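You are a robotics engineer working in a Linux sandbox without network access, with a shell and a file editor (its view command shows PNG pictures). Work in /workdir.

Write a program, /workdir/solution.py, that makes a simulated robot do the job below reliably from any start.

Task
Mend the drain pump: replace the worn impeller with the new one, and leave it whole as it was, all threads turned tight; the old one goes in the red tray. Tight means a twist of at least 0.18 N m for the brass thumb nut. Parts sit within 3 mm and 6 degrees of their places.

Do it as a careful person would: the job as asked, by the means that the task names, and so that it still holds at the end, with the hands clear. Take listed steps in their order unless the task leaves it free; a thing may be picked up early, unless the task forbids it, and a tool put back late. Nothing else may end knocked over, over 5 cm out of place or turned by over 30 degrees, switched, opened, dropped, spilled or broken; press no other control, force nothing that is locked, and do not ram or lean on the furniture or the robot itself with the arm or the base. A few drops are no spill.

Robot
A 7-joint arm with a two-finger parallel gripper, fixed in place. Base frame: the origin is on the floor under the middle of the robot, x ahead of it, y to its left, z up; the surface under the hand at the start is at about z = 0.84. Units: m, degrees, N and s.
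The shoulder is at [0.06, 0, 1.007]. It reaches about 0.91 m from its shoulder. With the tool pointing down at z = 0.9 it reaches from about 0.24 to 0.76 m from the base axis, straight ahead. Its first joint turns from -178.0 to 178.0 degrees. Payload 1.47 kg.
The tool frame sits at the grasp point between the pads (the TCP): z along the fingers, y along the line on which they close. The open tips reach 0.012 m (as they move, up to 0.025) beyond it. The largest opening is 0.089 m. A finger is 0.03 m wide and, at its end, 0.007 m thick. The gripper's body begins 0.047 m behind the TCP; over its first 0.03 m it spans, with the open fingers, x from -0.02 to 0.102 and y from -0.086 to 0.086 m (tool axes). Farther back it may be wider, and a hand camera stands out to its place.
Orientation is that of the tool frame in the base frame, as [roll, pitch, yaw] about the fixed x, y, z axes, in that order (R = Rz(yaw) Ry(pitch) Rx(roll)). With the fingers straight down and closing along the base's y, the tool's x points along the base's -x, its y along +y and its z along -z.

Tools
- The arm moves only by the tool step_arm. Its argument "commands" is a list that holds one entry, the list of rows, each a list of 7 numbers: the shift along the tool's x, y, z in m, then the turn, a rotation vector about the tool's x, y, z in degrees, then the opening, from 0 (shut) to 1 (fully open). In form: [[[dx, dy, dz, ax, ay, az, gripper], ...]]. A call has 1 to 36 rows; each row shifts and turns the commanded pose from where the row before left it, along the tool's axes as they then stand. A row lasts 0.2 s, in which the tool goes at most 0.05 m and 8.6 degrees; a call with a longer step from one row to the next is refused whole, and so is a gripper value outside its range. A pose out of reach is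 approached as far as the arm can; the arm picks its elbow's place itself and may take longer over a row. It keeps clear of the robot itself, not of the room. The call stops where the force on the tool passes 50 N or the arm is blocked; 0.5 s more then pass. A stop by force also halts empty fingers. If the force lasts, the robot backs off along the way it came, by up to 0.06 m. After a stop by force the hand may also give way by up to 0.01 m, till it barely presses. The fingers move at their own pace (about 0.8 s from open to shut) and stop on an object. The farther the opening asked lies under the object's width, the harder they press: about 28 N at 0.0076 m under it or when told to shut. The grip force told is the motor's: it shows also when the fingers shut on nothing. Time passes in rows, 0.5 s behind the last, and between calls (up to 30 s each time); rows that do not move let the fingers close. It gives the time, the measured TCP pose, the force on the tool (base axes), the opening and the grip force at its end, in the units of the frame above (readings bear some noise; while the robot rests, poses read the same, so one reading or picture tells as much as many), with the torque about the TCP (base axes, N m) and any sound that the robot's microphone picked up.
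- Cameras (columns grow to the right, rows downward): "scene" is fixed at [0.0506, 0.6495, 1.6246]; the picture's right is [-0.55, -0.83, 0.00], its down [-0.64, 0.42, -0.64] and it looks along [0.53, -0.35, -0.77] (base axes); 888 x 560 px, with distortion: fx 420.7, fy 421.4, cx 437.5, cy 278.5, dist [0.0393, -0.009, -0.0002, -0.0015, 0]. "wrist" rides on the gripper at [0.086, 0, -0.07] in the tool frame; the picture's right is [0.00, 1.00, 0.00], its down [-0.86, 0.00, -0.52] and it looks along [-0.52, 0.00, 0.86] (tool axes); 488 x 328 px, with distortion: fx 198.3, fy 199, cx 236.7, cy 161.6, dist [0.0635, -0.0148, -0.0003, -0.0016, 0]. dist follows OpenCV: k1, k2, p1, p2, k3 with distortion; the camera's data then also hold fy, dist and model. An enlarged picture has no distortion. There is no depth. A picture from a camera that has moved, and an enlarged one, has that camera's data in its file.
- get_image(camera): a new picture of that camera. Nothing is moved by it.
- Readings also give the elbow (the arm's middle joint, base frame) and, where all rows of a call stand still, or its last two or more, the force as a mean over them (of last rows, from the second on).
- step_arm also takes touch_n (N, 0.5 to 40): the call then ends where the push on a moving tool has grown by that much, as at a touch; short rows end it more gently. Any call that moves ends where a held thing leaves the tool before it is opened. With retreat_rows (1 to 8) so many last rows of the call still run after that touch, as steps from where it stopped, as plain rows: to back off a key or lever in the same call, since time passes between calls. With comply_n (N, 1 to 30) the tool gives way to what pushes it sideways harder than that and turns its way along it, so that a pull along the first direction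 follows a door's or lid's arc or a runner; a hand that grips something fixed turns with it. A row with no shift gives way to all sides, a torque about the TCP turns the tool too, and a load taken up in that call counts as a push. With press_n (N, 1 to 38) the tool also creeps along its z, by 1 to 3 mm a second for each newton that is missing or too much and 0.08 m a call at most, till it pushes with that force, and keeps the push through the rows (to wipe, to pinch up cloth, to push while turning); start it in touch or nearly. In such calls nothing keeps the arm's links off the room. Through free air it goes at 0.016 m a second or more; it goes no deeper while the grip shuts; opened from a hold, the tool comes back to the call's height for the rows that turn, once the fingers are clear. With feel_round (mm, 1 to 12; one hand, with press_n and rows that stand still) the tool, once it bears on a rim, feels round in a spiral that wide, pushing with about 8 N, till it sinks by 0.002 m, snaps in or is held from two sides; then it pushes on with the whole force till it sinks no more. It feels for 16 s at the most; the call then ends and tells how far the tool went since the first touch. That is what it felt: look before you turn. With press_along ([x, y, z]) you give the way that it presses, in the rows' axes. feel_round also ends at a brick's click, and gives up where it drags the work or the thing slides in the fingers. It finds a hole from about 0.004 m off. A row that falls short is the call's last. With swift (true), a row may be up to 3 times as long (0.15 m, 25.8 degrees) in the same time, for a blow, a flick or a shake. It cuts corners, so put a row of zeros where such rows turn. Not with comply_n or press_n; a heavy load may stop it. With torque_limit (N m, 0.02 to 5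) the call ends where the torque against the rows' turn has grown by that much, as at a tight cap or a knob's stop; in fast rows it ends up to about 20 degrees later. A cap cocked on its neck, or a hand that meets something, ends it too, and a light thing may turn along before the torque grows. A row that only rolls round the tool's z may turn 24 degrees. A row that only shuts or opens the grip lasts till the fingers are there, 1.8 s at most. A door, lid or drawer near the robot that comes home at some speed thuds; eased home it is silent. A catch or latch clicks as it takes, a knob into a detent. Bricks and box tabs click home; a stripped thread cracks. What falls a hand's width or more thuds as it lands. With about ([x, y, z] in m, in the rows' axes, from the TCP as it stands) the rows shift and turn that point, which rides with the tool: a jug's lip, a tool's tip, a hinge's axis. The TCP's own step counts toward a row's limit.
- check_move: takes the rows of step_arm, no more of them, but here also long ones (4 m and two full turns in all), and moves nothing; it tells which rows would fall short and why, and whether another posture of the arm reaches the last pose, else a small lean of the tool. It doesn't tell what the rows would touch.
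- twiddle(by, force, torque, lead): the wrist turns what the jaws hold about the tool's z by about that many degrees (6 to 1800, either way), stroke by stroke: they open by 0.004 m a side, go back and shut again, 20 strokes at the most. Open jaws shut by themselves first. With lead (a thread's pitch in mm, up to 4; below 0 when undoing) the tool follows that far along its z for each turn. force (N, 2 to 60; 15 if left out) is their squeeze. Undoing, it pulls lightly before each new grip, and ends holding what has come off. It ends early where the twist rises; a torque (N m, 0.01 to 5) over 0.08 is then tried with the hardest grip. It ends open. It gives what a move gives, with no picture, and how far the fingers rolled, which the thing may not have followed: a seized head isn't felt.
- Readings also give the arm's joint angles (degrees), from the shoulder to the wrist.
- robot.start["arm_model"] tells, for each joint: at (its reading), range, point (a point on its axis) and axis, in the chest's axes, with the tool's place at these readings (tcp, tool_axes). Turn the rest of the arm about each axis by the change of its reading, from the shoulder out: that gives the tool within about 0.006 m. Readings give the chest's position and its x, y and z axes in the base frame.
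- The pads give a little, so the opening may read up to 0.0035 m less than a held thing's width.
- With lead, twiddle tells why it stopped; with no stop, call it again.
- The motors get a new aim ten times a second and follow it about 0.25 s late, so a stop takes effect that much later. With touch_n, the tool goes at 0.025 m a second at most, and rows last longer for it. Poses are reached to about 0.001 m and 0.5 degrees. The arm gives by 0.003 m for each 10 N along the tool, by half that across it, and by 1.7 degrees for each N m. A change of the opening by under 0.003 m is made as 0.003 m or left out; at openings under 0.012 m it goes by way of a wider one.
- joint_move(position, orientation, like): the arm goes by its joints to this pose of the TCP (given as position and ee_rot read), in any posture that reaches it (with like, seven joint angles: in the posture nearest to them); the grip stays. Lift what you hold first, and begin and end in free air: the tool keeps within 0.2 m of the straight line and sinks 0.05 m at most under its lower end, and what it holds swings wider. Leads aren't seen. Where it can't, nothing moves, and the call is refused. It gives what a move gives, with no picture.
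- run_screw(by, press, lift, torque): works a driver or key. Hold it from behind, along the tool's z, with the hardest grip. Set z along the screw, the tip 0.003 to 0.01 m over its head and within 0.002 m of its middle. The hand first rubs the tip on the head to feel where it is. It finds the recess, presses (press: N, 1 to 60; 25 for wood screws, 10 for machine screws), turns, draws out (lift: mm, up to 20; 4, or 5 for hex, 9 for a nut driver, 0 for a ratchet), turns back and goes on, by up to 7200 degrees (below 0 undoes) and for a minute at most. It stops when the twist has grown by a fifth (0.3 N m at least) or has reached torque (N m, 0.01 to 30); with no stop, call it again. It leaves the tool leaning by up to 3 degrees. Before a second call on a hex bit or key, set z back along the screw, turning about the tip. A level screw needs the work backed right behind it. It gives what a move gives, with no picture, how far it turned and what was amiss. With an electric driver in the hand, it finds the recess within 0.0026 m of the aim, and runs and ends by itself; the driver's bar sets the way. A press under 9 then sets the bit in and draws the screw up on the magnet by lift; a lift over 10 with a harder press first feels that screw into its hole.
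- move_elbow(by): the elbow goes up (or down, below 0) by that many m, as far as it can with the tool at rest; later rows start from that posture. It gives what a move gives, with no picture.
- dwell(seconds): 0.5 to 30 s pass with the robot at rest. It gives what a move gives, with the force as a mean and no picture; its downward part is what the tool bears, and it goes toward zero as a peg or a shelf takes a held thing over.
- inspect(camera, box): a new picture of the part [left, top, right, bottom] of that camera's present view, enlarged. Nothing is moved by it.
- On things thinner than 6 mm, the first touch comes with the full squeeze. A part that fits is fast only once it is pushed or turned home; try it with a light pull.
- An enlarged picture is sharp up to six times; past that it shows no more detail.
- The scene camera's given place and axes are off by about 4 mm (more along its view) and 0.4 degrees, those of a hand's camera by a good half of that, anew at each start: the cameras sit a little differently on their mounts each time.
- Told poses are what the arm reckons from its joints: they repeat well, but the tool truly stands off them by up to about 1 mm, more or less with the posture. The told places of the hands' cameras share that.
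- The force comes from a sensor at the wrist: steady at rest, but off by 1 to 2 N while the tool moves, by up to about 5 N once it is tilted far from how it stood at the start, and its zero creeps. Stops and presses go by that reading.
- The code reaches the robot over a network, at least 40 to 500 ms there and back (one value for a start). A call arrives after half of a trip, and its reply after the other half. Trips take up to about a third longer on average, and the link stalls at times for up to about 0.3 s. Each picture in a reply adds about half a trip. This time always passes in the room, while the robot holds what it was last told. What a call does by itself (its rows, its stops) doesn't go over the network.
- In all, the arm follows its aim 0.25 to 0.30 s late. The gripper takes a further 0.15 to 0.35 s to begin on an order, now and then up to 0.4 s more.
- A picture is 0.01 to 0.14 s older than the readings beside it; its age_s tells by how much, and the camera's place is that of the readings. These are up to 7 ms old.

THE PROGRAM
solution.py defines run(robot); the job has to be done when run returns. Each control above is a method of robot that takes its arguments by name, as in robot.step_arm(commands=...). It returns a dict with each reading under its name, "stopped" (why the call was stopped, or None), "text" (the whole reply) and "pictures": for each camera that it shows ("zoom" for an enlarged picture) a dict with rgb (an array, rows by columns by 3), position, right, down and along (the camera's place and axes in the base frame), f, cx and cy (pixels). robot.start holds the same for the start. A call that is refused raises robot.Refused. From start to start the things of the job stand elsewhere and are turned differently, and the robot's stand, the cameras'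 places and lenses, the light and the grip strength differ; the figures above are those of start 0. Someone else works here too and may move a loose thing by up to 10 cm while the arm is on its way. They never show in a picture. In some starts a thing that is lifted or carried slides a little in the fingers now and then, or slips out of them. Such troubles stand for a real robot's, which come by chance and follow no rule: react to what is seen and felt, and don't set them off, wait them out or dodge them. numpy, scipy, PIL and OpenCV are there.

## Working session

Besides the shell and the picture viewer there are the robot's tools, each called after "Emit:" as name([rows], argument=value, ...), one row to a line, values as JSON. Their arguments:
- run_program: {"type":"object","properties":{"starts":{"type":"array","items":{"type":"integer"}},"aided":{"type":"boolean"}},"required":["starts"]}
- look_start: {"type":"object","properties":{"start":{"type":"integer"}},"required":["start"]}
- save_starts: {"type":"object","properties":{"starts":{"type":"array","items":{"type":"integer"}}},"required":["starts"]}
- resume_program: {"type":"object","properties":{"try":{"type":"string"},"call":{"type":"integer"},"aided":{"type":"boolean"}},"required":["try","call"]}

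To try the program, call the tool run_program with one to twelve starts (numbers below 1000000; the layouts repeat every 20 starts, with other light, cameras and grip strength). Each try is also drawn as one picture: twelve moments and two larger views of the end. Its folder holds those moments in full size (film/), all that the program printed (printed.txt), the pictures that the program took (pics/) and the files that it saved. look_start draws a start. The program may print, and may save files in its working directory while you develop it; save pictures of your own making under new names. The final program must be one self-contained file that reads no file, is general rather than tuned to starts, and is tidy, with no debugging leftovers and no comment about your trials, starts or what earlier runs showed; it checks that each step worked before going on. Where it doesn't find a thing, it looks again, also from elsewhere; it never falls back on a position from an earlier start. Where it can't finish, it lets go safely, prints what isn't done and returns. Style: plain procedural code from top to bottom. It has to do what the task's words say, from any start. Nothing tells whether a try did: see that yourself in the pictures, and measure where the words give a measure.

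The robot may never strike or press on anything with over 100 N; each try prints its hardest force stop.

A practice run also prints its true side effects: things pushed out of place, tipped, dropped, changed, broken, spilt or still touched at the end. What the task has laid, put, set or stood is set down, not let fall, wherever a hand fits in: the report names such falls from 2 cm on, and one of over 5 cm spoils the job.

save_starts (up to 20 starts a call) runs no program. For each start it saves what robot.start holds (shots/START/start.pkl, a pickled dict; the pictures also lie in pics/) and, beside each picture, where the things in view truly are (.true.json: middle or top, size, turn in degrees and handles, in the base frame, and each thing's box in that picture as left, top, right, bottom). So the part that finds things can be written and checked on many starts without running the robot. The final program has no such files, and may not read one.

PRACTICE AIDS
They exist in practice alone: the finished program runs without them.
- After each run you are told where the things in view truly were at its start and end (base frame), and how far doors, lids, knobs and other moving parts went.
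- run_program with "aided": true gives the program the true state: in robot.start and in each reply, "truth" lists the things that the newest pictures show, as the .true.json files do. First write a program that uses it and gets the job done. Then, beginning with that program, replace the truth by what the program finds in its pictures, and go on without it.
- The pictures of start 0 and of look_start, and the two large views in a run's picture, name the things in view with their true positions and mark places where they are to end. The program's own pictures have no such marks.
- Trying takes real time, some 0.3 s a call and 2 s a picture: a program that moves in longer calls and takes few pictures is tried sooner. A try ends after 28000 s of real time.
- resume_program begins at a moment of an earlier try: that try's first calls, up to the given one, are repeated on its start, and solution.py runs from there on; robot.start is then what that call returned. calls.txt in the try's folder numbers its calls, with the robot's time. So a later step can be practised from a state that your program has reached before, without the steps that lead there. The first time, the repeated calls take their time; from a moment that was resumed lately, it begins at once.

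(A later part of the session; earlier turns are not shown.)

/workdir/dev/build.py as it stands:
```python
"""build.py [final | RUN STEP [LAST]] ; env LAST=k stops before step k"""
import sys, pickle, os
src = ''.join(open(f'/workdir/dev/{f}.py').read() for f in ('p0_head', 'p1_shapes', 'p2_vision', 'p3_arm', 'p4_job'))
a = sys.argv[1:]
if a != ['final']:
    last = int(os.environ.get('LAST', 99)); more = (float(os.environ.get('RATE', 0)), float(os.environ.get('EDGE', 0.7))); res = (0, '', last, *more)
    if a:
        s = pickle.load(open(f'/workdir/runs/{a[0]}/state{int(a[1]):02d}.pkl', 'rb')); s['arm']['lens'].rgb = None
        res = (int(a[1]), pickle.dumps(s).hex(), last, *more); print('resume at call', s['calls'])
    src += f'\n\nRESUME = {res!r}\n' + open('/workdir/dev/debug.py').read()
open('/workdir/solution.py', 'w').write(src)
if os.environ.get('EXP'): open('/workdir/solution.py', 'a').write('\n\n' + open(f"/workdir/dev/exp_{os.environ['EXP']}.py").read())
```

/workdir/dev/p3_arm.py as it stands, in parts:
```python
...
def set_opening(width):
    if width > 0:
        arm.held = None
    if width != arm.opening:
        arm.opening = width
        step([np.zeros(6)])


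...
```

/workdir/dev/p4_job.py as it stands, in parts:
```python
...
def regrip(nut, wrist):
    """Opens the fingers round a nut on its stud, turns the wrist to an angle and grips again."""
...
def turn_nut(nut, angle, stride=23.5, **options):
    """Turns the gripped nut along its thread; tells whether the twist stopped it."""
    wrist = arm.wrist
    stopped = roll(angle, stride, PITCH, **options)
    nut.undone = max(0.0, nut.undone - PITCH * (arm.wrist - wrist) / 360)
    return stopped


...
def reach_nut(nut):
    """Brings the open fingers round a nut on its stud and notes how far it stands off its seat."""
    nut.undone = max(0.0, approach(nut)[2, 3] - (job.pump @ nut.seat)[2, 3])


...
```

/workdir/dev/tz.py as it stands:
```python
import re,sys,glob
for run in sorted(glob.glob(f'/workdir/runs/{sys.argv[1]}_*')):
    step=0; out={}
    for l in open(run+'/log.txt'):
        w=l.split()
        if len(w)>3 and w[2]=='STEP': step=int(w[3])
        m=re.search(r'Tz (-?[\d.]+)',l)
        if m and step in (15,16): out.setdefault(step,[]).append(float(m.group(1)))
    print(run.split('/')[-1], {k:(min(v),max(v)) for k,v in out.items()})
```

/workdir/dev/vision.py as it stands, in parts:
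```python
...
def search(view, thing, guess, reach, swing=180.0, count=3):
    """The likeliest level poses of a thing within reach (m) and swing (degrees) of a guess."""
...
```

Emit:
run_program(starts=[166,145,186,205,212,203])

```text
start 166: the program ran to its end; ended at 1098 s after 727 calls; force stops 0; side effects: none; picture: runs/029_start166/film.png
truly, at the start (base frame, m): new impeller middle [0.51, 0.47, 0.852], turned -70.0 degrees; red pump gasket middle [0.53, 0.27, 0.921], turned -90.0 degrees; grey pump chamber middle [0.53, 0.268, 0.937], turned -90.0 degrees; cream wear plate middle [0.53, 0.27, 0.954], turned -90.0 degrees; blue pump cover middle [0.53, 0.27, 0.97], turned -90.0 degrees; brass thumb nut middle [0.53, 0.318, 0.973], turned -90.0 degrees; brass thumb nut middle [0.53, 0.222, 0.973], turned -90.0 degrees; pump scrap top [0.533, 0.082, 0.844], turned -90.0 degrees; red tray middle [0.533, 0.082, 0.852], turned -90.0 degrees; drain pump motor middle [0.53, 0.27, 0.905], turned -90.0 degrees
truly, at the end (base frame, m): red pump gasket middle [0.528, 0.27, 0.921], turned -90.0 degrees; grey pump chamber middle [0.528, 0.267, 0.937], turned -90.0 degrees; cream wear plate middle [0.528, 0.27, 0.954], turned -90.0 degrees; blue pump cover middle [0.528, 0.269, 0.97], turned -90.0 degrees; brass thumb nut middle [0.528, 0.317, 0.973], turned 40.0 degrees; brass thumb nut middle [0.528, 0.221, 0.973], turned 47.0 degrees; worn impeller middle [0.531, 0.079, 0.852], turned -90.0 degrees; pump scrap top [0.533, 0.082, 0.844], turned -90.0 degrees; drain pump motor middle [0.528, 0.269, 0.905], turned -90.0 degrees; red tray middle [0.533, 0.082, 0.852], turned -90.0 degrees; green spares tray middle [0.51,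 0.47, 0.847], turned -90.0 degrees; drain pump leaflet middle [0.855, 0.172, 0.973], turned -90.0 degrees; sponge middle [0.78, 0.45, 0.856]; press stud middle [0.63, 0.57, 0.842], turned 90.0 degrees
truly, parts that move: bag sealer arm turns from 0 (shut) to 24 (open) degrees: -0 at the start, -0 to -0 on the way, -0 at the end; stud press ram slides from 0 (shut) to 46 (open) mm: -0 at the start, -0 to -0 on the way, -0 at the end
The pump is mended.

start 145: the program ran to its end; ended at 1170 s after 720 calls; force stops 0; side effects: none; picture: runs/029_start145/film.png
truly, at the start (base frame, m): new impeller middle [0.622, -0.17, 0.852], turned -115.0 degrees; red pump gasket middle [0.495, -0.325, 0.921], turned -135.0 degrees; grey pump chamber middle [0.493, -0.327, 0.937], turned -135.0 degrees; cream wear plate middle [0.495, -0.325, 0.954], turned -135.0 degrees; blue pump cover middle [0.495, -0.325, 0.97], turned -135.0 degrees; brass thumb nut middle [0.529, -0.291, 0.973], turned -135.0 degrees; brass thumb nut middle [0.461, -0.359, 0.973], turned -135.0 degrees; pump scrap top [0.352, -0.442, 0.844], turned -135.0 degrees; drain pump motor middle [0.495, -0.325, 0.905], turned -135.0 degrees; green spares tray middle [0.622, -0.17, 0.847], turned -135.0 degrees
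truly, at the end (base frame, m): red pump gasket middle [0.494, -0.325, 0.921], turned -135.0 degrees; grey pump chamber middle [0.492, -0.327, 0.937], turned -135.0 degrees; cream wear plate middle [0.494, -0.325, 0.954], turned -135.0 degrees; blue pump cover middle [0.494, -0.325, 0.97], turned -135.0 degrees; brass thumb nut middle [0.528, -0.291, 0.973], turned -4.0 degrees; brass thumb nut middle [0.46, -0.359, 0.973], turned -15.0 degrees; worn impeller middle [0.353, -0.442, 0.852], turned -135.0 degrees; pump scrap top [0.352, -0.442, 0.844], turned -135.0 degrees; drain pump motor middle [0.494, -0.325, 0.905], turned -135.0 degrees; red tray middle [0.352, -0.442, 0.852], turned -135.0 degrees; green spares tray middle [0.622, -0.17, 0.847], turned -135.0 degrees; drain pump leaflet middle [0.655, -0.624, 0.973], turned -135.0 degrees; spray bottle trigger middle [0.872, -0.472, 1.065], turned to -0.0 degrees (shut 0.0, open 20.0); stud press lever middle [0.895, -0.174, 1.162], turned to -0.0 degrees (shut 0.0, open 38.0); sponge middle [0.799, -0.375, 0.856]; press stud middle [0.778, -0.184, 0.842], turned 45.0 degrees
truly, parts that move: spray bottle trigger turns from 0 (shut) to 20 (open) degrees: -0 at the start, -0 to -0 on the way, -0 at the end; stud press lever turns from 0 (shut) to 38 (open) degrees: -0 at the start, -0 to -0 on the way, -0 at the end; bag sealer arm turns from 0 (shut) to 24 (open) degrees: -0 at the start, -0 to -0 on the way, -0 at the end; brown mailer front wall turns from 90 (shut) to 0 (open) degrees: -0 at the start, -0 to -0 on the way, -0 at the end; stud press ram slides from 0 (shut) to 46 (open) mm: -0 at the start, -0 to -0 on the way, -0 at the end
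The pump is mended.

start 186: the program ran to its end; ended at 1154 s after 727 calls; force stops 0; side effects: none; picture: runs/029_start186/film.png
truly, at the start (base frame, m): new impeller middle [0.51, 0.47, 0.852], turned -70.0 degrees; red pump gasket middle [0.53, 0.27, 0.921], turned -90.0 degrees; grey pump chamber middle [0.53, 0.267, 0.937], turned -90.0 degrees; cream wear plate middle [0.53, 0.27, 0.954], turned -90.0 degrees; blue pump cover middle [0.53, 0.27, 0.97], turned -90.0 degrees; brass thumb nut middle [0.53, 0.318, 0.973], turned -90.0 degrees; brass thumb nut middle [0.53, 0.222, 0.973], turned -90.0 degrees; pump scrap top [0.533, 0.082, 0.844], turned -90.0 degrees; drain pump motor middle [0.53, 0.27, 0.905], turned -90.0 degrees
truly, at the end (base frame, m): red pump gasket middle [0.528, 0.268, 0.921], turned -90.0 degrees; grey pump chamber middle [0.528, 0.265, 0.937], turned -90.0 degrees; cream wear plate middle [0.528, 0.267, 0.954], turned -91.0 degrees; blue pump cover middle [0.528, 0.268, 0.97], turned -90.0 degrees; yellow shaft cap middle [0.528, 0.268, 0.944], turned -120.0 degrees; brass thumb nut middle [0.528, 0.316, 0.973], turned 38.0 degrees; brass thumb nut middle [0.527, 0.22, 0.973], turned 43.0 degrees; worn impeller middle [0.533, 0.082, 0.852], turned 90.0 degrees; pump scrap top [0.533, 0.082, 0.844], turned -90.0 degrees; drain pump motor middle [0.528, 0.268, 0.905], turned -90.0 degrees; red tray middle [0.533, 0.082, 0.852], turned -90.0 degrees; green spares tray middle [0.51, 0.47, 0.847], turned -90.0 degrees; drain pump leaflet middle [0.855, 0.172, 0.973], turned -90.0 degrees; spray bottle trigger middle [0.9, 0.433, 1.065], turned to -0.0 degrees (shut 0.0, open 20.0); stud press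 lever middle [0.706, 0.66, 1.162], turned to -0.0 degrees (shut 0.0, open 38.0); sponge middle [0.78, 0.45, 0.856]
truly, parts that move: spray bottle trigger turns from 0 (shut) to 20 (open) degrees: -0 at the start, -0 to -0 on the way, -0 at the end; stud press lever turns from 0 (shut) to 38 (open) degrees: -0 at the start, -0 to -0 on the way, -0 at the end; bag sealer arm turns from 0 (shut) to 24 (open) degrees: -0 at the start, -0 to -0 on the way, -0 at the end; stud press ram slides from 0 (shut) to 46 (open) mm: -0 at the start, -0 to -0 on the way, -0 at the end
The pump is mended.

start 205: the program ran to its end; ended at 1366 s after 763 calls; force stops 0; side effects: none; picture: runs/029_start205/film.png
truly, at the start (base frame, m): new impeller middle [0.622, -0.17, 0.852], turned -115.0 degrees; red pump gasket middle [0.495, -0.325, 0.921], turned -135.0 degrees; grey pump chamber middle [0.493, -0.327, 0.937], turned -135.0 degrees; cream wear plate middle [0.495, -0.325, 0.954], turned -135.0 degrees; blue pump cover middle [0.495, -0.325, 0.97], turned -135.0 degrees; brass thumb nut middle [0.529, -0.291, 0.973], turned -135.0 degrees; brass thumb nut middle [0.461, -0.359, 0.973], turned -135.0 degrees; pump scrap top [0.352, -0.442, 0.844], turned -135.0 degrees; drain pump motor middle [0.495, -0.325, 0.905], turned -135.0 degrees; red tray middle [0.352, -0.442, 0.852], turned -135.0 degrees; green spares tray middle [0.622, -0.17, 0.847], turned -135.0 degrees
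truly, at the end (base frame, m): red pump gasket middle [0.495, -0.325, 0.921], turned -135.0 degrees; grey pump chamber middle [0.493, -0.328, 0.937], turned -135.0 degrees; cream wear plate middle [0.495, -0.326, 0.954], turned -135.0 degrees; blue pump cover middle [0.495, -0.326, 0.97], turned -135.0 degrees; yellow shaft cap middle [0.495, -0.326, 0.944], turned -165.0 degrees; brass thumb nut middle [0.529, -0.292, 0.973], turned -8.0 degrees; brass thumb nut middle [0.461, -0.359, 0.973], turned -4.0 degrees; worn impeller middle [0.352, -0.442, 0.852], turned 45.0 degrees; pump scrap top [0.352, -0.442, 0.844], turned -135.0 degrees; drain pump motor middle [0.495, -0.326, 0.905], turned -135.0 degrees; red tray middle [0.352, -0.442, 0.852], turned -135.0 degrees; green spares tray middle [0.622, -0.17, 0.847], turned -135.0 degrees; drain pump leaflet middle [0.655, -0.624, 0.973], turned -135.0 degrees; spray bottle trigger middle [0.872, -0.472, 1.065], turned to -0.0 degrees (shut 0.0, open 20.0); stud press lever middle [0.895, -0.174, 1.162], turned to -0.0 degrees (shut 0.0, open 38.0); sponge middle [0.799, -0.375, 0.856]
truly, parts that move: spray bottle trigger turns from 0 (shut) to 20 (open) degrees: -0 at the start, -0 to -0 on the way, -0 at the end; stud press lever turns from 0 (shut) to 38 (open) degrees: -0 at the start, -0 to -0 on the way, -0 at the end; bag sealer arm turns from 0 (shut) to 24 (open) degrees: -0 at the start, -0 to -0 on the way, -0 at the end; stud press ram slides from 0 (shut) to 46 (open) mm: -0 at the start, -0 to -0 on the way, -0 at the end
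Trouble: the right nut is not where it was.
The pump is mended.

start 212: the program ran to its end; ended at 1549 s after 839 calls; force stops 0; side effects: none; picture: runs/029_start212/film.png
truly, at the start (base frame, m): new impeller middle [0.61, 0.32, 0.852], turned -70.0 degrees; red pump gasket middle [0.63, 0.12, 0.921], turned -90.0 degrees; grey pump chamber middle [0.63, 0.118, 0.937], turned -90.0 degrees; cream wear plate middle [0.63, 0.12, 0.954], turned -90.0 degrees; blue pump cover middle [0.63, 0.12, 0.97], turned -90.0 degrees; brass thumb nut middle [0.63, 0.168, 0.973], turned -90.0 degrees; brass thumb nut middle [0.63, 0.072, 0.973], turned -90.0 degrees; pump scrap top [0.616, -0.061, 0.844], turned -88.0 degrees; drain pump motor middle [0.63, 0.12, 0.905], turned -90.0 degrees; green spares tray middle [0.61, 0.32, 0.847], turned -90.0 degrees
truly, at the end (base frame, m): new impeller middle [0.631, 0.12, 0.929], turned -90.0 degrees; red pump gasket middle [0.63, 0.12, 0.921], turned -90.0 degrees; grey pump chamber middle [0.631, 0.117, 0.937], turned -90.0 degrees; cream wear plate middle [0.63, 0.12, 0.954], turned -90.0 degrees; blue pump cover middle [0.631, 0.12, 0.97], turned -90.0 degrees; yellow shaft cap middle [0.63, 0.12, 0.944], turned -119.0 degrees; brass thumb nut middle [0.63, 0.168, 0.973], turned 45.0 degrees; brass thumb nut middle [0.63, 0.072, 0.973], turned 6.0 degrees; worn impeller middle [0.617, -0.061, 0.852], turned -88.0 degrees; pump scrap top [0.616, -0.061, 0.844], turned -88.0 degrees; drain pump motor middle [0.63, 0.12, 0.905], turned -90.0 degrees; red tray middle [0.616, -0.061, 0.852], turned -88.0 degrees; green spares tray middle [0.61, 0.32, 0.847], turned -90.0 degrees; drain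 pump leaflet middle [0.943, 0.025, 0.973], turned -90.0 degrees; spray bottle trigger middle [1.0, 0.284, 1.065], turned to -0.0 degrees (shut 0.0, open 20.0); stud press lever middle [0.806, 0.51, 1.162], turned to -0.0 degrees (shut 0.0, open 38.0)
truly, parts that move: spray bottle trigger turns from 0 (shut) to 20 (open) degrees: -0 at the start, -0 to -0 on the way, -0 at the end; stud press lever turns from 0 (shut) to 38 (open) degrees: -0 at the start, -0 to -0 on the way, -0 at the end; bag sealer arm turns from 0 (shut) to 24 (open) degrees: -0 at the start, -0 to -0 on the way, -0 at the end; stud press ram slides from 0 (shut) to 46 (open) mm: -0 at the start, -0 to -0 on the way, -0 at the end
Trouble: the left nut slipped out of the fingers.
Trouble: the hand caught on something while rising.
The pump is mended.

start 203: the program ran to its end; ended at 1387 s after 752 calls; force stops 0; side effects: none; picture: runs/029_start203/film.png
truly, at the start (base frame, m): new impeller middle [0.56, 0.12, 0.852], turned -70.0 degrees; red pump gasket middle [0.58, -0.08, 0.921], turned -90.0 degrees; grey pump chamber middle [0.58, -0.082, 0.937], turned -90.0 degrees; cream wear plate middle [0.58, -0.08, 0.954], turned -90.0 degrees; blue pump cover middle [0.58, -0.08, 0.97], turned -90.0 degrees; brass thumb nut middle [0.58, -0.032, 0.973], turned -90.0 degrees; brass thumb nut middle [0.58, -0.128, 0.973], turned -90.0 degrees; pump scrap top [0.514, -0.285, 0.844], turned -71.0 degrees; green spares tray middle [0.56, 0.12, 0.847], turned -90.0 degrees; drain pump motor middle [0.58, -0.08, 0.905], turned -90.0 degrees; stud press lever middle [0.756, 0.31, 1.162], turned to -0.0 degrees (shut 0.0, open 38.0)
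truly, at the end (base frame, m): red pump gasket middle [0.579, -0.08, 0.921], turned -90.0 degrees; grey pump chamber middle [0.579, -0.083, 0.937], turned -90.0 degrees; cream wear plate middle [0.58, -0.08, 0.954], turned -90.0 degrees; blue pump cover middle [0.579, -0.08, 0.97], turned -90.0 degrees; brass thumb nut middle [0.58, -0.032, 0.973], turned 37.0 degrees; brass thumb nut middle [0.58, -0.128, 0.973], turned 38.0 degrees; worn impeller middle [0.515, -0.286, 0.852], turned -71.0 degrees; pump scrap top [0.514, -0.285, 0.844], turned -71.0 degrees; drain pump motor middle [0.58, -0.08, 0.905], turned -90.0 degrees; green spares tray middle [0.56, 0.12, 0.847], turned -90.0 degrees; red tray middle [0.514, -0.285, 0.852], turned -71.0 degrees; drain pump leaflet middle [0.905, -0.178, 0.973], turned -90.0 degrees; spray bottle trigger middle [0.95, 0.084, 1.065], turned to -0.0 degrees (shut 0.0, open 20.0); stud press lever middle [0.756, 0.31, 1.162], turned to -0.0 degrees (shut 0.0, open 38.0); sponge middle [0.83, 0.1, 0.856]; press stud middle [0.68, 0.22, 0.842], turned 90.0 degrees
truly, parts that move: stud press lever turns from 0 (shut) to 38 (open) degrees: -0 at the start, -0 to -0 on the way, -0 at the end; spray bottle trigger turns from 0 (shut) to 20 (open) degrees: -0 at the start, -0 to -0 on the way, -0 at the end; bag sealer arm turns from 0 (shut) to 24 (open) degrees: -0 at the start, -0 to -0 on the way, -0 at the end; stud press ram slides from 0 (shut) to 46 (open) mm: -0 at the start, -0 to -0 on the way, -0 at the end
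The pump is mended.
```

```bash
cd /workdir/dev && python tz.py 029 && python - <<'E'
import re,glob,numpy as np,collections
for f in sorted(glob.glob('/workdir/runs/029_*/log.txt')):
    step=0; out=collections.defaultdict(list); stops=collections.Counter(); minq={}
    for l in open(f):
        w=l.split()
        if len(w)>3 and w[2]=='STEP': step=int(w[3])
        m=re.search(r'\. step (\d+) (\{.*?\})? ?p \[(.*?)\] q7 \S+ F \[(.*?)\]',l)
        if m:
            F=np.array(eval(m.group(4)))
            if np.linalg.norm(F)>7: out[step].append((int(w[0]),round(float(np.linalg.norm(F[:2]))),round(float(F[2]))))
            if 'STOP' in l: stops[step,(m.group(2) or '').strip('{}').replace("'",'')]+=1
    print(f.split('/')[-2], {k:(len(v),max(x[1] for x in v),max(abs(x[2]) for x in v)) for k,v in out.items()})
    print('    ',' '.join(f'{s}/{o.split()[-1] if o else "-"}x{n}' for (s,o),n in stops.items() if not (o=='touch_n: 2.5' and n==1)))
E
grep -hE "grasp .* False" ../runs/029_*/log.txt | cut -c1-140; grep -B6 -A1 -m1 "TROUBLE" ../runs/029_start205/log.txt | cut -c1-140; grep "SCRUT" ../runs/029_start205/log.txt | cut -c1-160
```

```text
029_start145 {15: (0.0, 0.31), 16: (0.0, 0.31)}
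029_start166 {15: (-0.02, 0.31), 16: (-0.01, 0.33)}
029_start186 {15: (-0.01, 0.28), 16: (-0.01, 0.28)}
029_start203 {15: (0.0, 0.33), 16: (0.0, 0.32)}
029_start205 {15: (-0.05, 0.28), 16: (-0.07, 0.28)}
029_start212 {15: (-0.02, 0.28), 16: (-0.04, 0.3)}
029_start145 {2: (1, 1, 8), 8: (5, 13, 32), 9: (6, 15, 38), 13: (1, 1, 8), 14: (1, 4, 7)}
     8/3x1 8/-x1 9/3x1 10/4x2 11/4x2 12/4x2 13/0.1x1 14/0.1x1
029_start166 {8: (5, 14, 34), 9: (7, 17, 39)}
     8/16x1 8/3x1 8/-x1 9/3x1 10/4x2 11/4x2 12/4x2 13/0.1x1 14/0.1x1
029_start186 {8: (4, 9, 24), 9: (7, 15, 39)}
     8/16x1 8/3x1 9/3x1 10/4x6 11/4x2 12/4x2 13/0.1x1 14/0.1x1
029_start203 {8: (6, 11, 28), 9: (6, 16, 38), 13: (1, 1, 8), 14: (1, 0, 8)}
     8/16x1 8/3x1 8/-x1 9/3x1 10/4x2 11/4x2 12/4x2 13/0.1x1 14/0.1x1
029_start205 {8: (5, 10, 28), 9: (8, 14, 38)}
     8/3x1 9/3x1 10/4x2 11/4x2 12/4x3 13/0.1x1 14/0.1x1
029_start212 {2: (1, 1, 8), 8: (5, 10, 32), 9: (7, 14, 38)}
     1/-x1 8/3x1 9/3x1 10/4x4 11/4x2 12/4x2 13/0.1x1 14/2.5x3 14/0.1x1
  87  165.5  grasp left nut False (0.6 -0.3 33.1 | 38.3 l0.3) slide [-0.9 -0.4  0. ] [ 0.1 -0.   0.1]
 163  307.1  grasp right nut False (1.1 0.2 33.3 | 29.3 l0.3) slide [-0.9 -0.4  0. ] [ 0.  -0.   0.2]
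 164  310.4  grasp right nut False (-0.3 0.6 35.9 | 49.9 l0.8) slide [-0.5  0.6 -2.9] [ 0.7 -0.8  0.2]
 155  318.5  grasp right nut False (1.4 0.3 33.7 | 27.3 l0.4) slide [-1.8 -0.6 -0.3] [0.  0.  0.3]
 122  263.1  grasp left nut False (3.2 0.6 33.0 | 42.0 l0.0) slide [-2.5 -1.5 -0.2] [0.  0.  0.1]
 660 1232.4  grasp right nut False (-2.1 0.1 33.4 | 63.6 l0.1) slide [0.7 2.2 0.1] [-0.  0.  0.]
 698 1296.3  grasp right nut False (-0.9 0.2 32.5 | 77.9 l0.3) slide [-0.1  1.2  0.1] [-0. -0.  0.]
 596 1055.8   fit nut L (330.9 -290.7 841.2 | 17.7 l0.0) q0.86 p1.00  
 597 1057.7    . step 2  p [330.5, -291.3, 1030.9] q7 72.8 F [0.3, 0.2, 0.1] Tz -0.01 w 0.0363  
 598 1062.5    . step 3 {'touch_n': 5} p [330.5, -291.6, 933.9] q7 72.8 F [0.0, 0.3, -0.2] Tz -0.01 w 0.0363  
 599 1062.5   fit nut U (331.5 -291.0 841.8 | 17.7 l0.0) q0.00 p1.00  
 599 1062.5   fit nut U (339.2 -291.6 840.8 | 17.7 l0.0) q0.00 p1.00  
 599 1062.5   fit nut L (331.4 -290.6 841.2 | 17.7 l0.0) q0.00 p1.00  
 599 1062.5 TROUBLE the right nut is not where it was
 600 1065.1    . step 6  p [330.8, -291.0, 1060.8] q7 72.4 F [0.1, 0.1, 0.2] Tz -0.02 w 0.0363  
 607 1085.2 SCRUT right nut guess [-142 -90 0 | y63 tilt 0] got None mid  TRUE [] from 601 cpu 9
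 615 1115.6 SCRUT right nut guess [-173 -25 0 | y45 tilt 2] got [-174 -25 -1 | y-140 tilt 2] mid [-174 -25 9 | y-140 tilt 2] TRUE [] from 609 cpu 14
```

```bash
cd /workdir/dev && awk '/STEP 8/,/STEP 9/' ../runs/029_start166/log.txt | grep "  \. " | tail -22 | cut -c1-210; cat > exp_loose.py <<'E'
_tighten = tighten
_once = []
def tighten(nut):
    if not _once:
        _once.append(1)
        reach_nut(nut); regrip(nut, 125.0); turn_nut(nut, -250); set_opening(nut.opening)
    _tighten(nut)
E
EXP=loose python build.py 029_start166 15
```

```text
 326  525.3    . step 6  p [527.0, 269.7, 1028.3] q7 85.6 F [-0.8, -0.2, -0.2] Tz 0.02 w 0.0275  
 327  527.9    . step 2 {'touch_n': 4} p [527.3, 269.0, 979.2] q7 86.6 F [-0.1, -0.4, 0.0] Tz 0.03 w 0.0275  
 330  529.7    . step 2  p [527.1, 269.4, 973.5] q7 87.2 F [-0.4, -0.7, 0.0] Tz 0.03 w 0.0275  
 331  530.5    . step 1  p [527.0, 269.5, 973.8] q7 87.2 F [-0.2, -0.5, 0.3] Tz 0.03 w 0.0275  
 332  531.4    . step 1  p [527.4, 268.8, 973.8] q7 87.2 F [-0.1, -0.5, -0.1] Tz 0.03 w 0.0275  
 333  532.3    . step 1  p [527.3, 269.3, 973.4] q7 87.2 F [-0.3, -0.5, -0.1] Tz 0.02 w 0.0275  
 334  534.1    . step 5 {'touch_n': 4} p [527.0, 269.0, 966.6] q7 88.1 F [-0.2, -0.4, 0.2] Tz 0.02 w 0.0275  
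 335  537.5    . step 15 {'touch_n': 16} p [527.7, 269.5, 958.4] q7 88.2 F [0.7, -0.6, -0.9] Tz 0.03 w 0.0275 STOP ['stopped in row 14: the force on the tool changed by as much as was asked; t']
 336  538.8    . step 1  p [527.7, 269.5, 958.4] q7 88.2 F [-0.2, -0.5, 0.2] Tz 0.02 w 0.0455  
 337  540.6    . step 1 {'touch_n': 6} p [527.0, 269.2, 985.8] q7 87.1 F [0.0, -0.5, -0.1] Tz 0.02 w 0.0455  
 338  542.0    . step 1  p [527.0, 269.1, 985.8] q7 87.1 F [-0.3, -0.4, 0.0] Tz 0.02 w 0.0125  
 339  543.1    . step 1  p [527.1, 268.4, 985.7] q7 86.9 F [-0.2, -0.6, -0.5] Tz 0.03 w 0.0125  
 340  544.0    . step 1  p [527.3, 268.2, 985.5] q7 87.0 F [-0.1, -0.6, 0.3] Tz 0.02 w 0.0125  
 341  547.0    . step 16 {'touch_n': 3} p [527.7, 268.4, 968.5] q7 87.4 F [-0.4, -1.0, 1.1] Tz 0.03 w 0.0125 STOP ['stopped in row 12: the force on the tool changed by as much as was asked; t']
 342  548.5    . step 4  p [527.8, 268.6, 968.2] q7 87.5 F [-3.2, -2.8, 10.5] Tz 0.03 w 0.0128  
 343  550.0    . step 4  p [528.1, 268.5, 966.4] q7 87.6 F [-6.1, -5.0, 17.2] Tz 0.06 w 0.0136  
 344  551.5    . step 4  p [528.2, 268.7, 960.3] q7 87.8 F [-5.8, -4.4, 16.8] Tz 0.04 w 0.0136  
 345  553.7    . step 4  p [528.2, 268.7, 960.2] q7 87.7 F [-9.3, -6.9, 27.7] Tz 0.03 w 0.0104  
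 346  555.0    . step 3  p [528.2, 268.8, 960.2] q7 87.7 F [-10.8, -8.2, 33.9] Tz 0.03 w 0.0104  
 347  556.1    . step 2  p [527.9, 268.6, 985.1] q7 86.5 F [-0.2, -1.0, 0.3] Tz 0.02 w 0.0125 STOP ['stopped in row 2: the held thing left the tool; the commanded pose is now t']
 348  557.4    . step 1  p [527.6, 268.5, 985.2] q7 86.4 F [-0.1, -0.4, 0.5] Tz 0.02 w 0.0455  
 349  559.5    . step 1 {'touch_n': 6} p [527.5, 268.5, 1019.9] q7 85.4 F [0.0, -0.7, -0.1] Tz 0.02 w 0.0455  
resume at call 658
```

Emit:
resume_program(try="029_start166", call=658)

```text
start 166: the program ran to its end; ended at 1219 s after 192 calls; force stops 0; side effects: none; picture: runs/030_start166/film.png
truly, at the start (base frame, m): new impeller middle [0.51, 0.47, 0.852], turned -70.0 degrees; red pump gasket middle [0.53, 0.27, 0.921], turned -90.0 degrees; grey pump chamber middle [0.53, 0.268, 0.937], turned -90.0 degrees; cream wear plate middle [0.53, 0.27, 0.954], turned -90.0 degrees; blue pump cover middle [0.53, 0.27, 0.97], turned -90.0 degrees; brass thumb nut middle [0.53, 0.318, 0.973], turned -90.0 degrees; brass thumb nut middle [0.53, 0.222, 0.973], turned -90.0 degrees; pump scrap top [0.533, 0.082, 0.844], turned -90.0 degrees; red tray middle [0.533, 0.082, 0.852], turned -90.0 degrees; drain pump motor middle [0.53, 0.27, 0.905], turned -90.0 degrees
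truly, at the end (base frame, m): new impeller middle [0.528, 0.27, 0.929], turned -90.0 degrees; red pump gasket middle [0.527, 0.27, 0.921], turned -90.0 degrees; grey pump chamber middle [0.527, 0.267, 0.937], turned -90.0 degrees; cream wear plate middle [0.527, 0.27, 0.954], turned -90.0 degrees; blue pump cover middle [0.527, 0.27, 0.97], turned -90.0 degrees; brass thumb nut middle [0.528, 0.318, 0.973], turned 41.0 degrees; brass thumb nut middle [0.528, 0.222, 0.973], turned 46.0 degrees; worn impeller middle [0.531, 0.079, 0.852], turned -90.0 degrees; pump scrap top [0.533, 0.082, 0.844], turned -90.0 degrees; drain pump motor middle [0.528, 0.27, 0.905], turned -90.0 degrees; red tray middle [0.533, 0.082, 0.852], turned -90.0 degrees; green spares tray middle [0.51, 0.47, 0.847], turned -90.0 degrees; drain pump leaflet middle [0.855, 0.172, 0.973], turned -90.0 degrees; sponge middle [0.78, 0.45, 0.856]; press stud middle [0.63, 0.57, 0.842], turned 90.0 degrees
truly, parts that move: bag sealer arm turns from 0 (shut) to 24 (open) degrees: -0 at the start, -0 to -0 on the way, -0 at the end; stud press ram slides from 0 (shut) to 46 (open) mm: -0 at the start, -0 to -0 on the way, -0 at the end
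Trouble: the left nut does not get tight.
The pump is mended.
```

```bash
cd /workdir/dev && python tz.py 030 && grep -B2 -A4 "does not get tight" ../runs/030_start166/log.txt | cut -c1-130; python build.py final && cp ../solution.py final_031.py && cd .. && wc -l solution.py && awk 'length>120' solution.py | wc -l && python -c "import solution" && grep -cE "open\(|pickle|truth|RESUME|debug" solution.py; diff dev/final_026.py solution.py
```

```text
030_start166 {15: (0.0, 0.32), 16: (0.03, 0.33)}
 742 1110.8    . step 1  p [527.8, 317.6, 995.7] q7 139.9 F [1.9, -2.4, 0.2] Tz 0.05 w 0.0267  
 743 1111.7    . step 1  p [527.9, 317.7, 995.7] q7 142.8 F [2.6, -2.6, 0.4] Tz 0.06 w 0.0267  
 743 1111.7 TROUBLE the left nut does not get tight
 744 1113.2    . step 1  p [527.0, 318.2, 995.9] q7 142.9 F [-0.4, -0.6, 0.2] Tz 0.03 w 0.0371  
 745 1114.3    . step 2  p [526.5, 318.1, 1028.1] q7 142.8 F [-0.3, -0.2, 0.2] Tz 0.02 w 0.0371  
 746 1115.4    . step 2  p [526.7, 269.8, 1027.9] q7 130.0 F [-0.4, -0.4, 0.2] Tz 0.02 w 0.0371  
 747 1115.4   fit motor U (527.2 269.4 838.8 | -0.0 l0.1) q0.82 p1.00  
1517 solution.py
0
0
446c446
< TRAVEL = 0.18    # height of the TCP over the bench at which it passes over the pump
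---
> TRAVEL = 0.19    # height of the TCP over the bench at which a held part passes over the pump
584c584,586
<     """Takes the tool up to a height over the bench."""
---
>     """Takes the tool up to a height over the bench, leaving behind a part that sits on the pump."""
>     if arm.held and arm.held.mounted:
>         set_opening(arm.held.opening)
1177c1179,1181
<         if not glide(tool_for(job.pump @ raised(part.seat, part.entry + 0.008), part.heading), touch_n=4):
---
>         tool = tool_for(job.pump @ raised(part.seat, part.entry + 0.008), part.heading)
>         travel(tool, yaw_of(tool))
>         if not glide(tool, touch_n=4):
```

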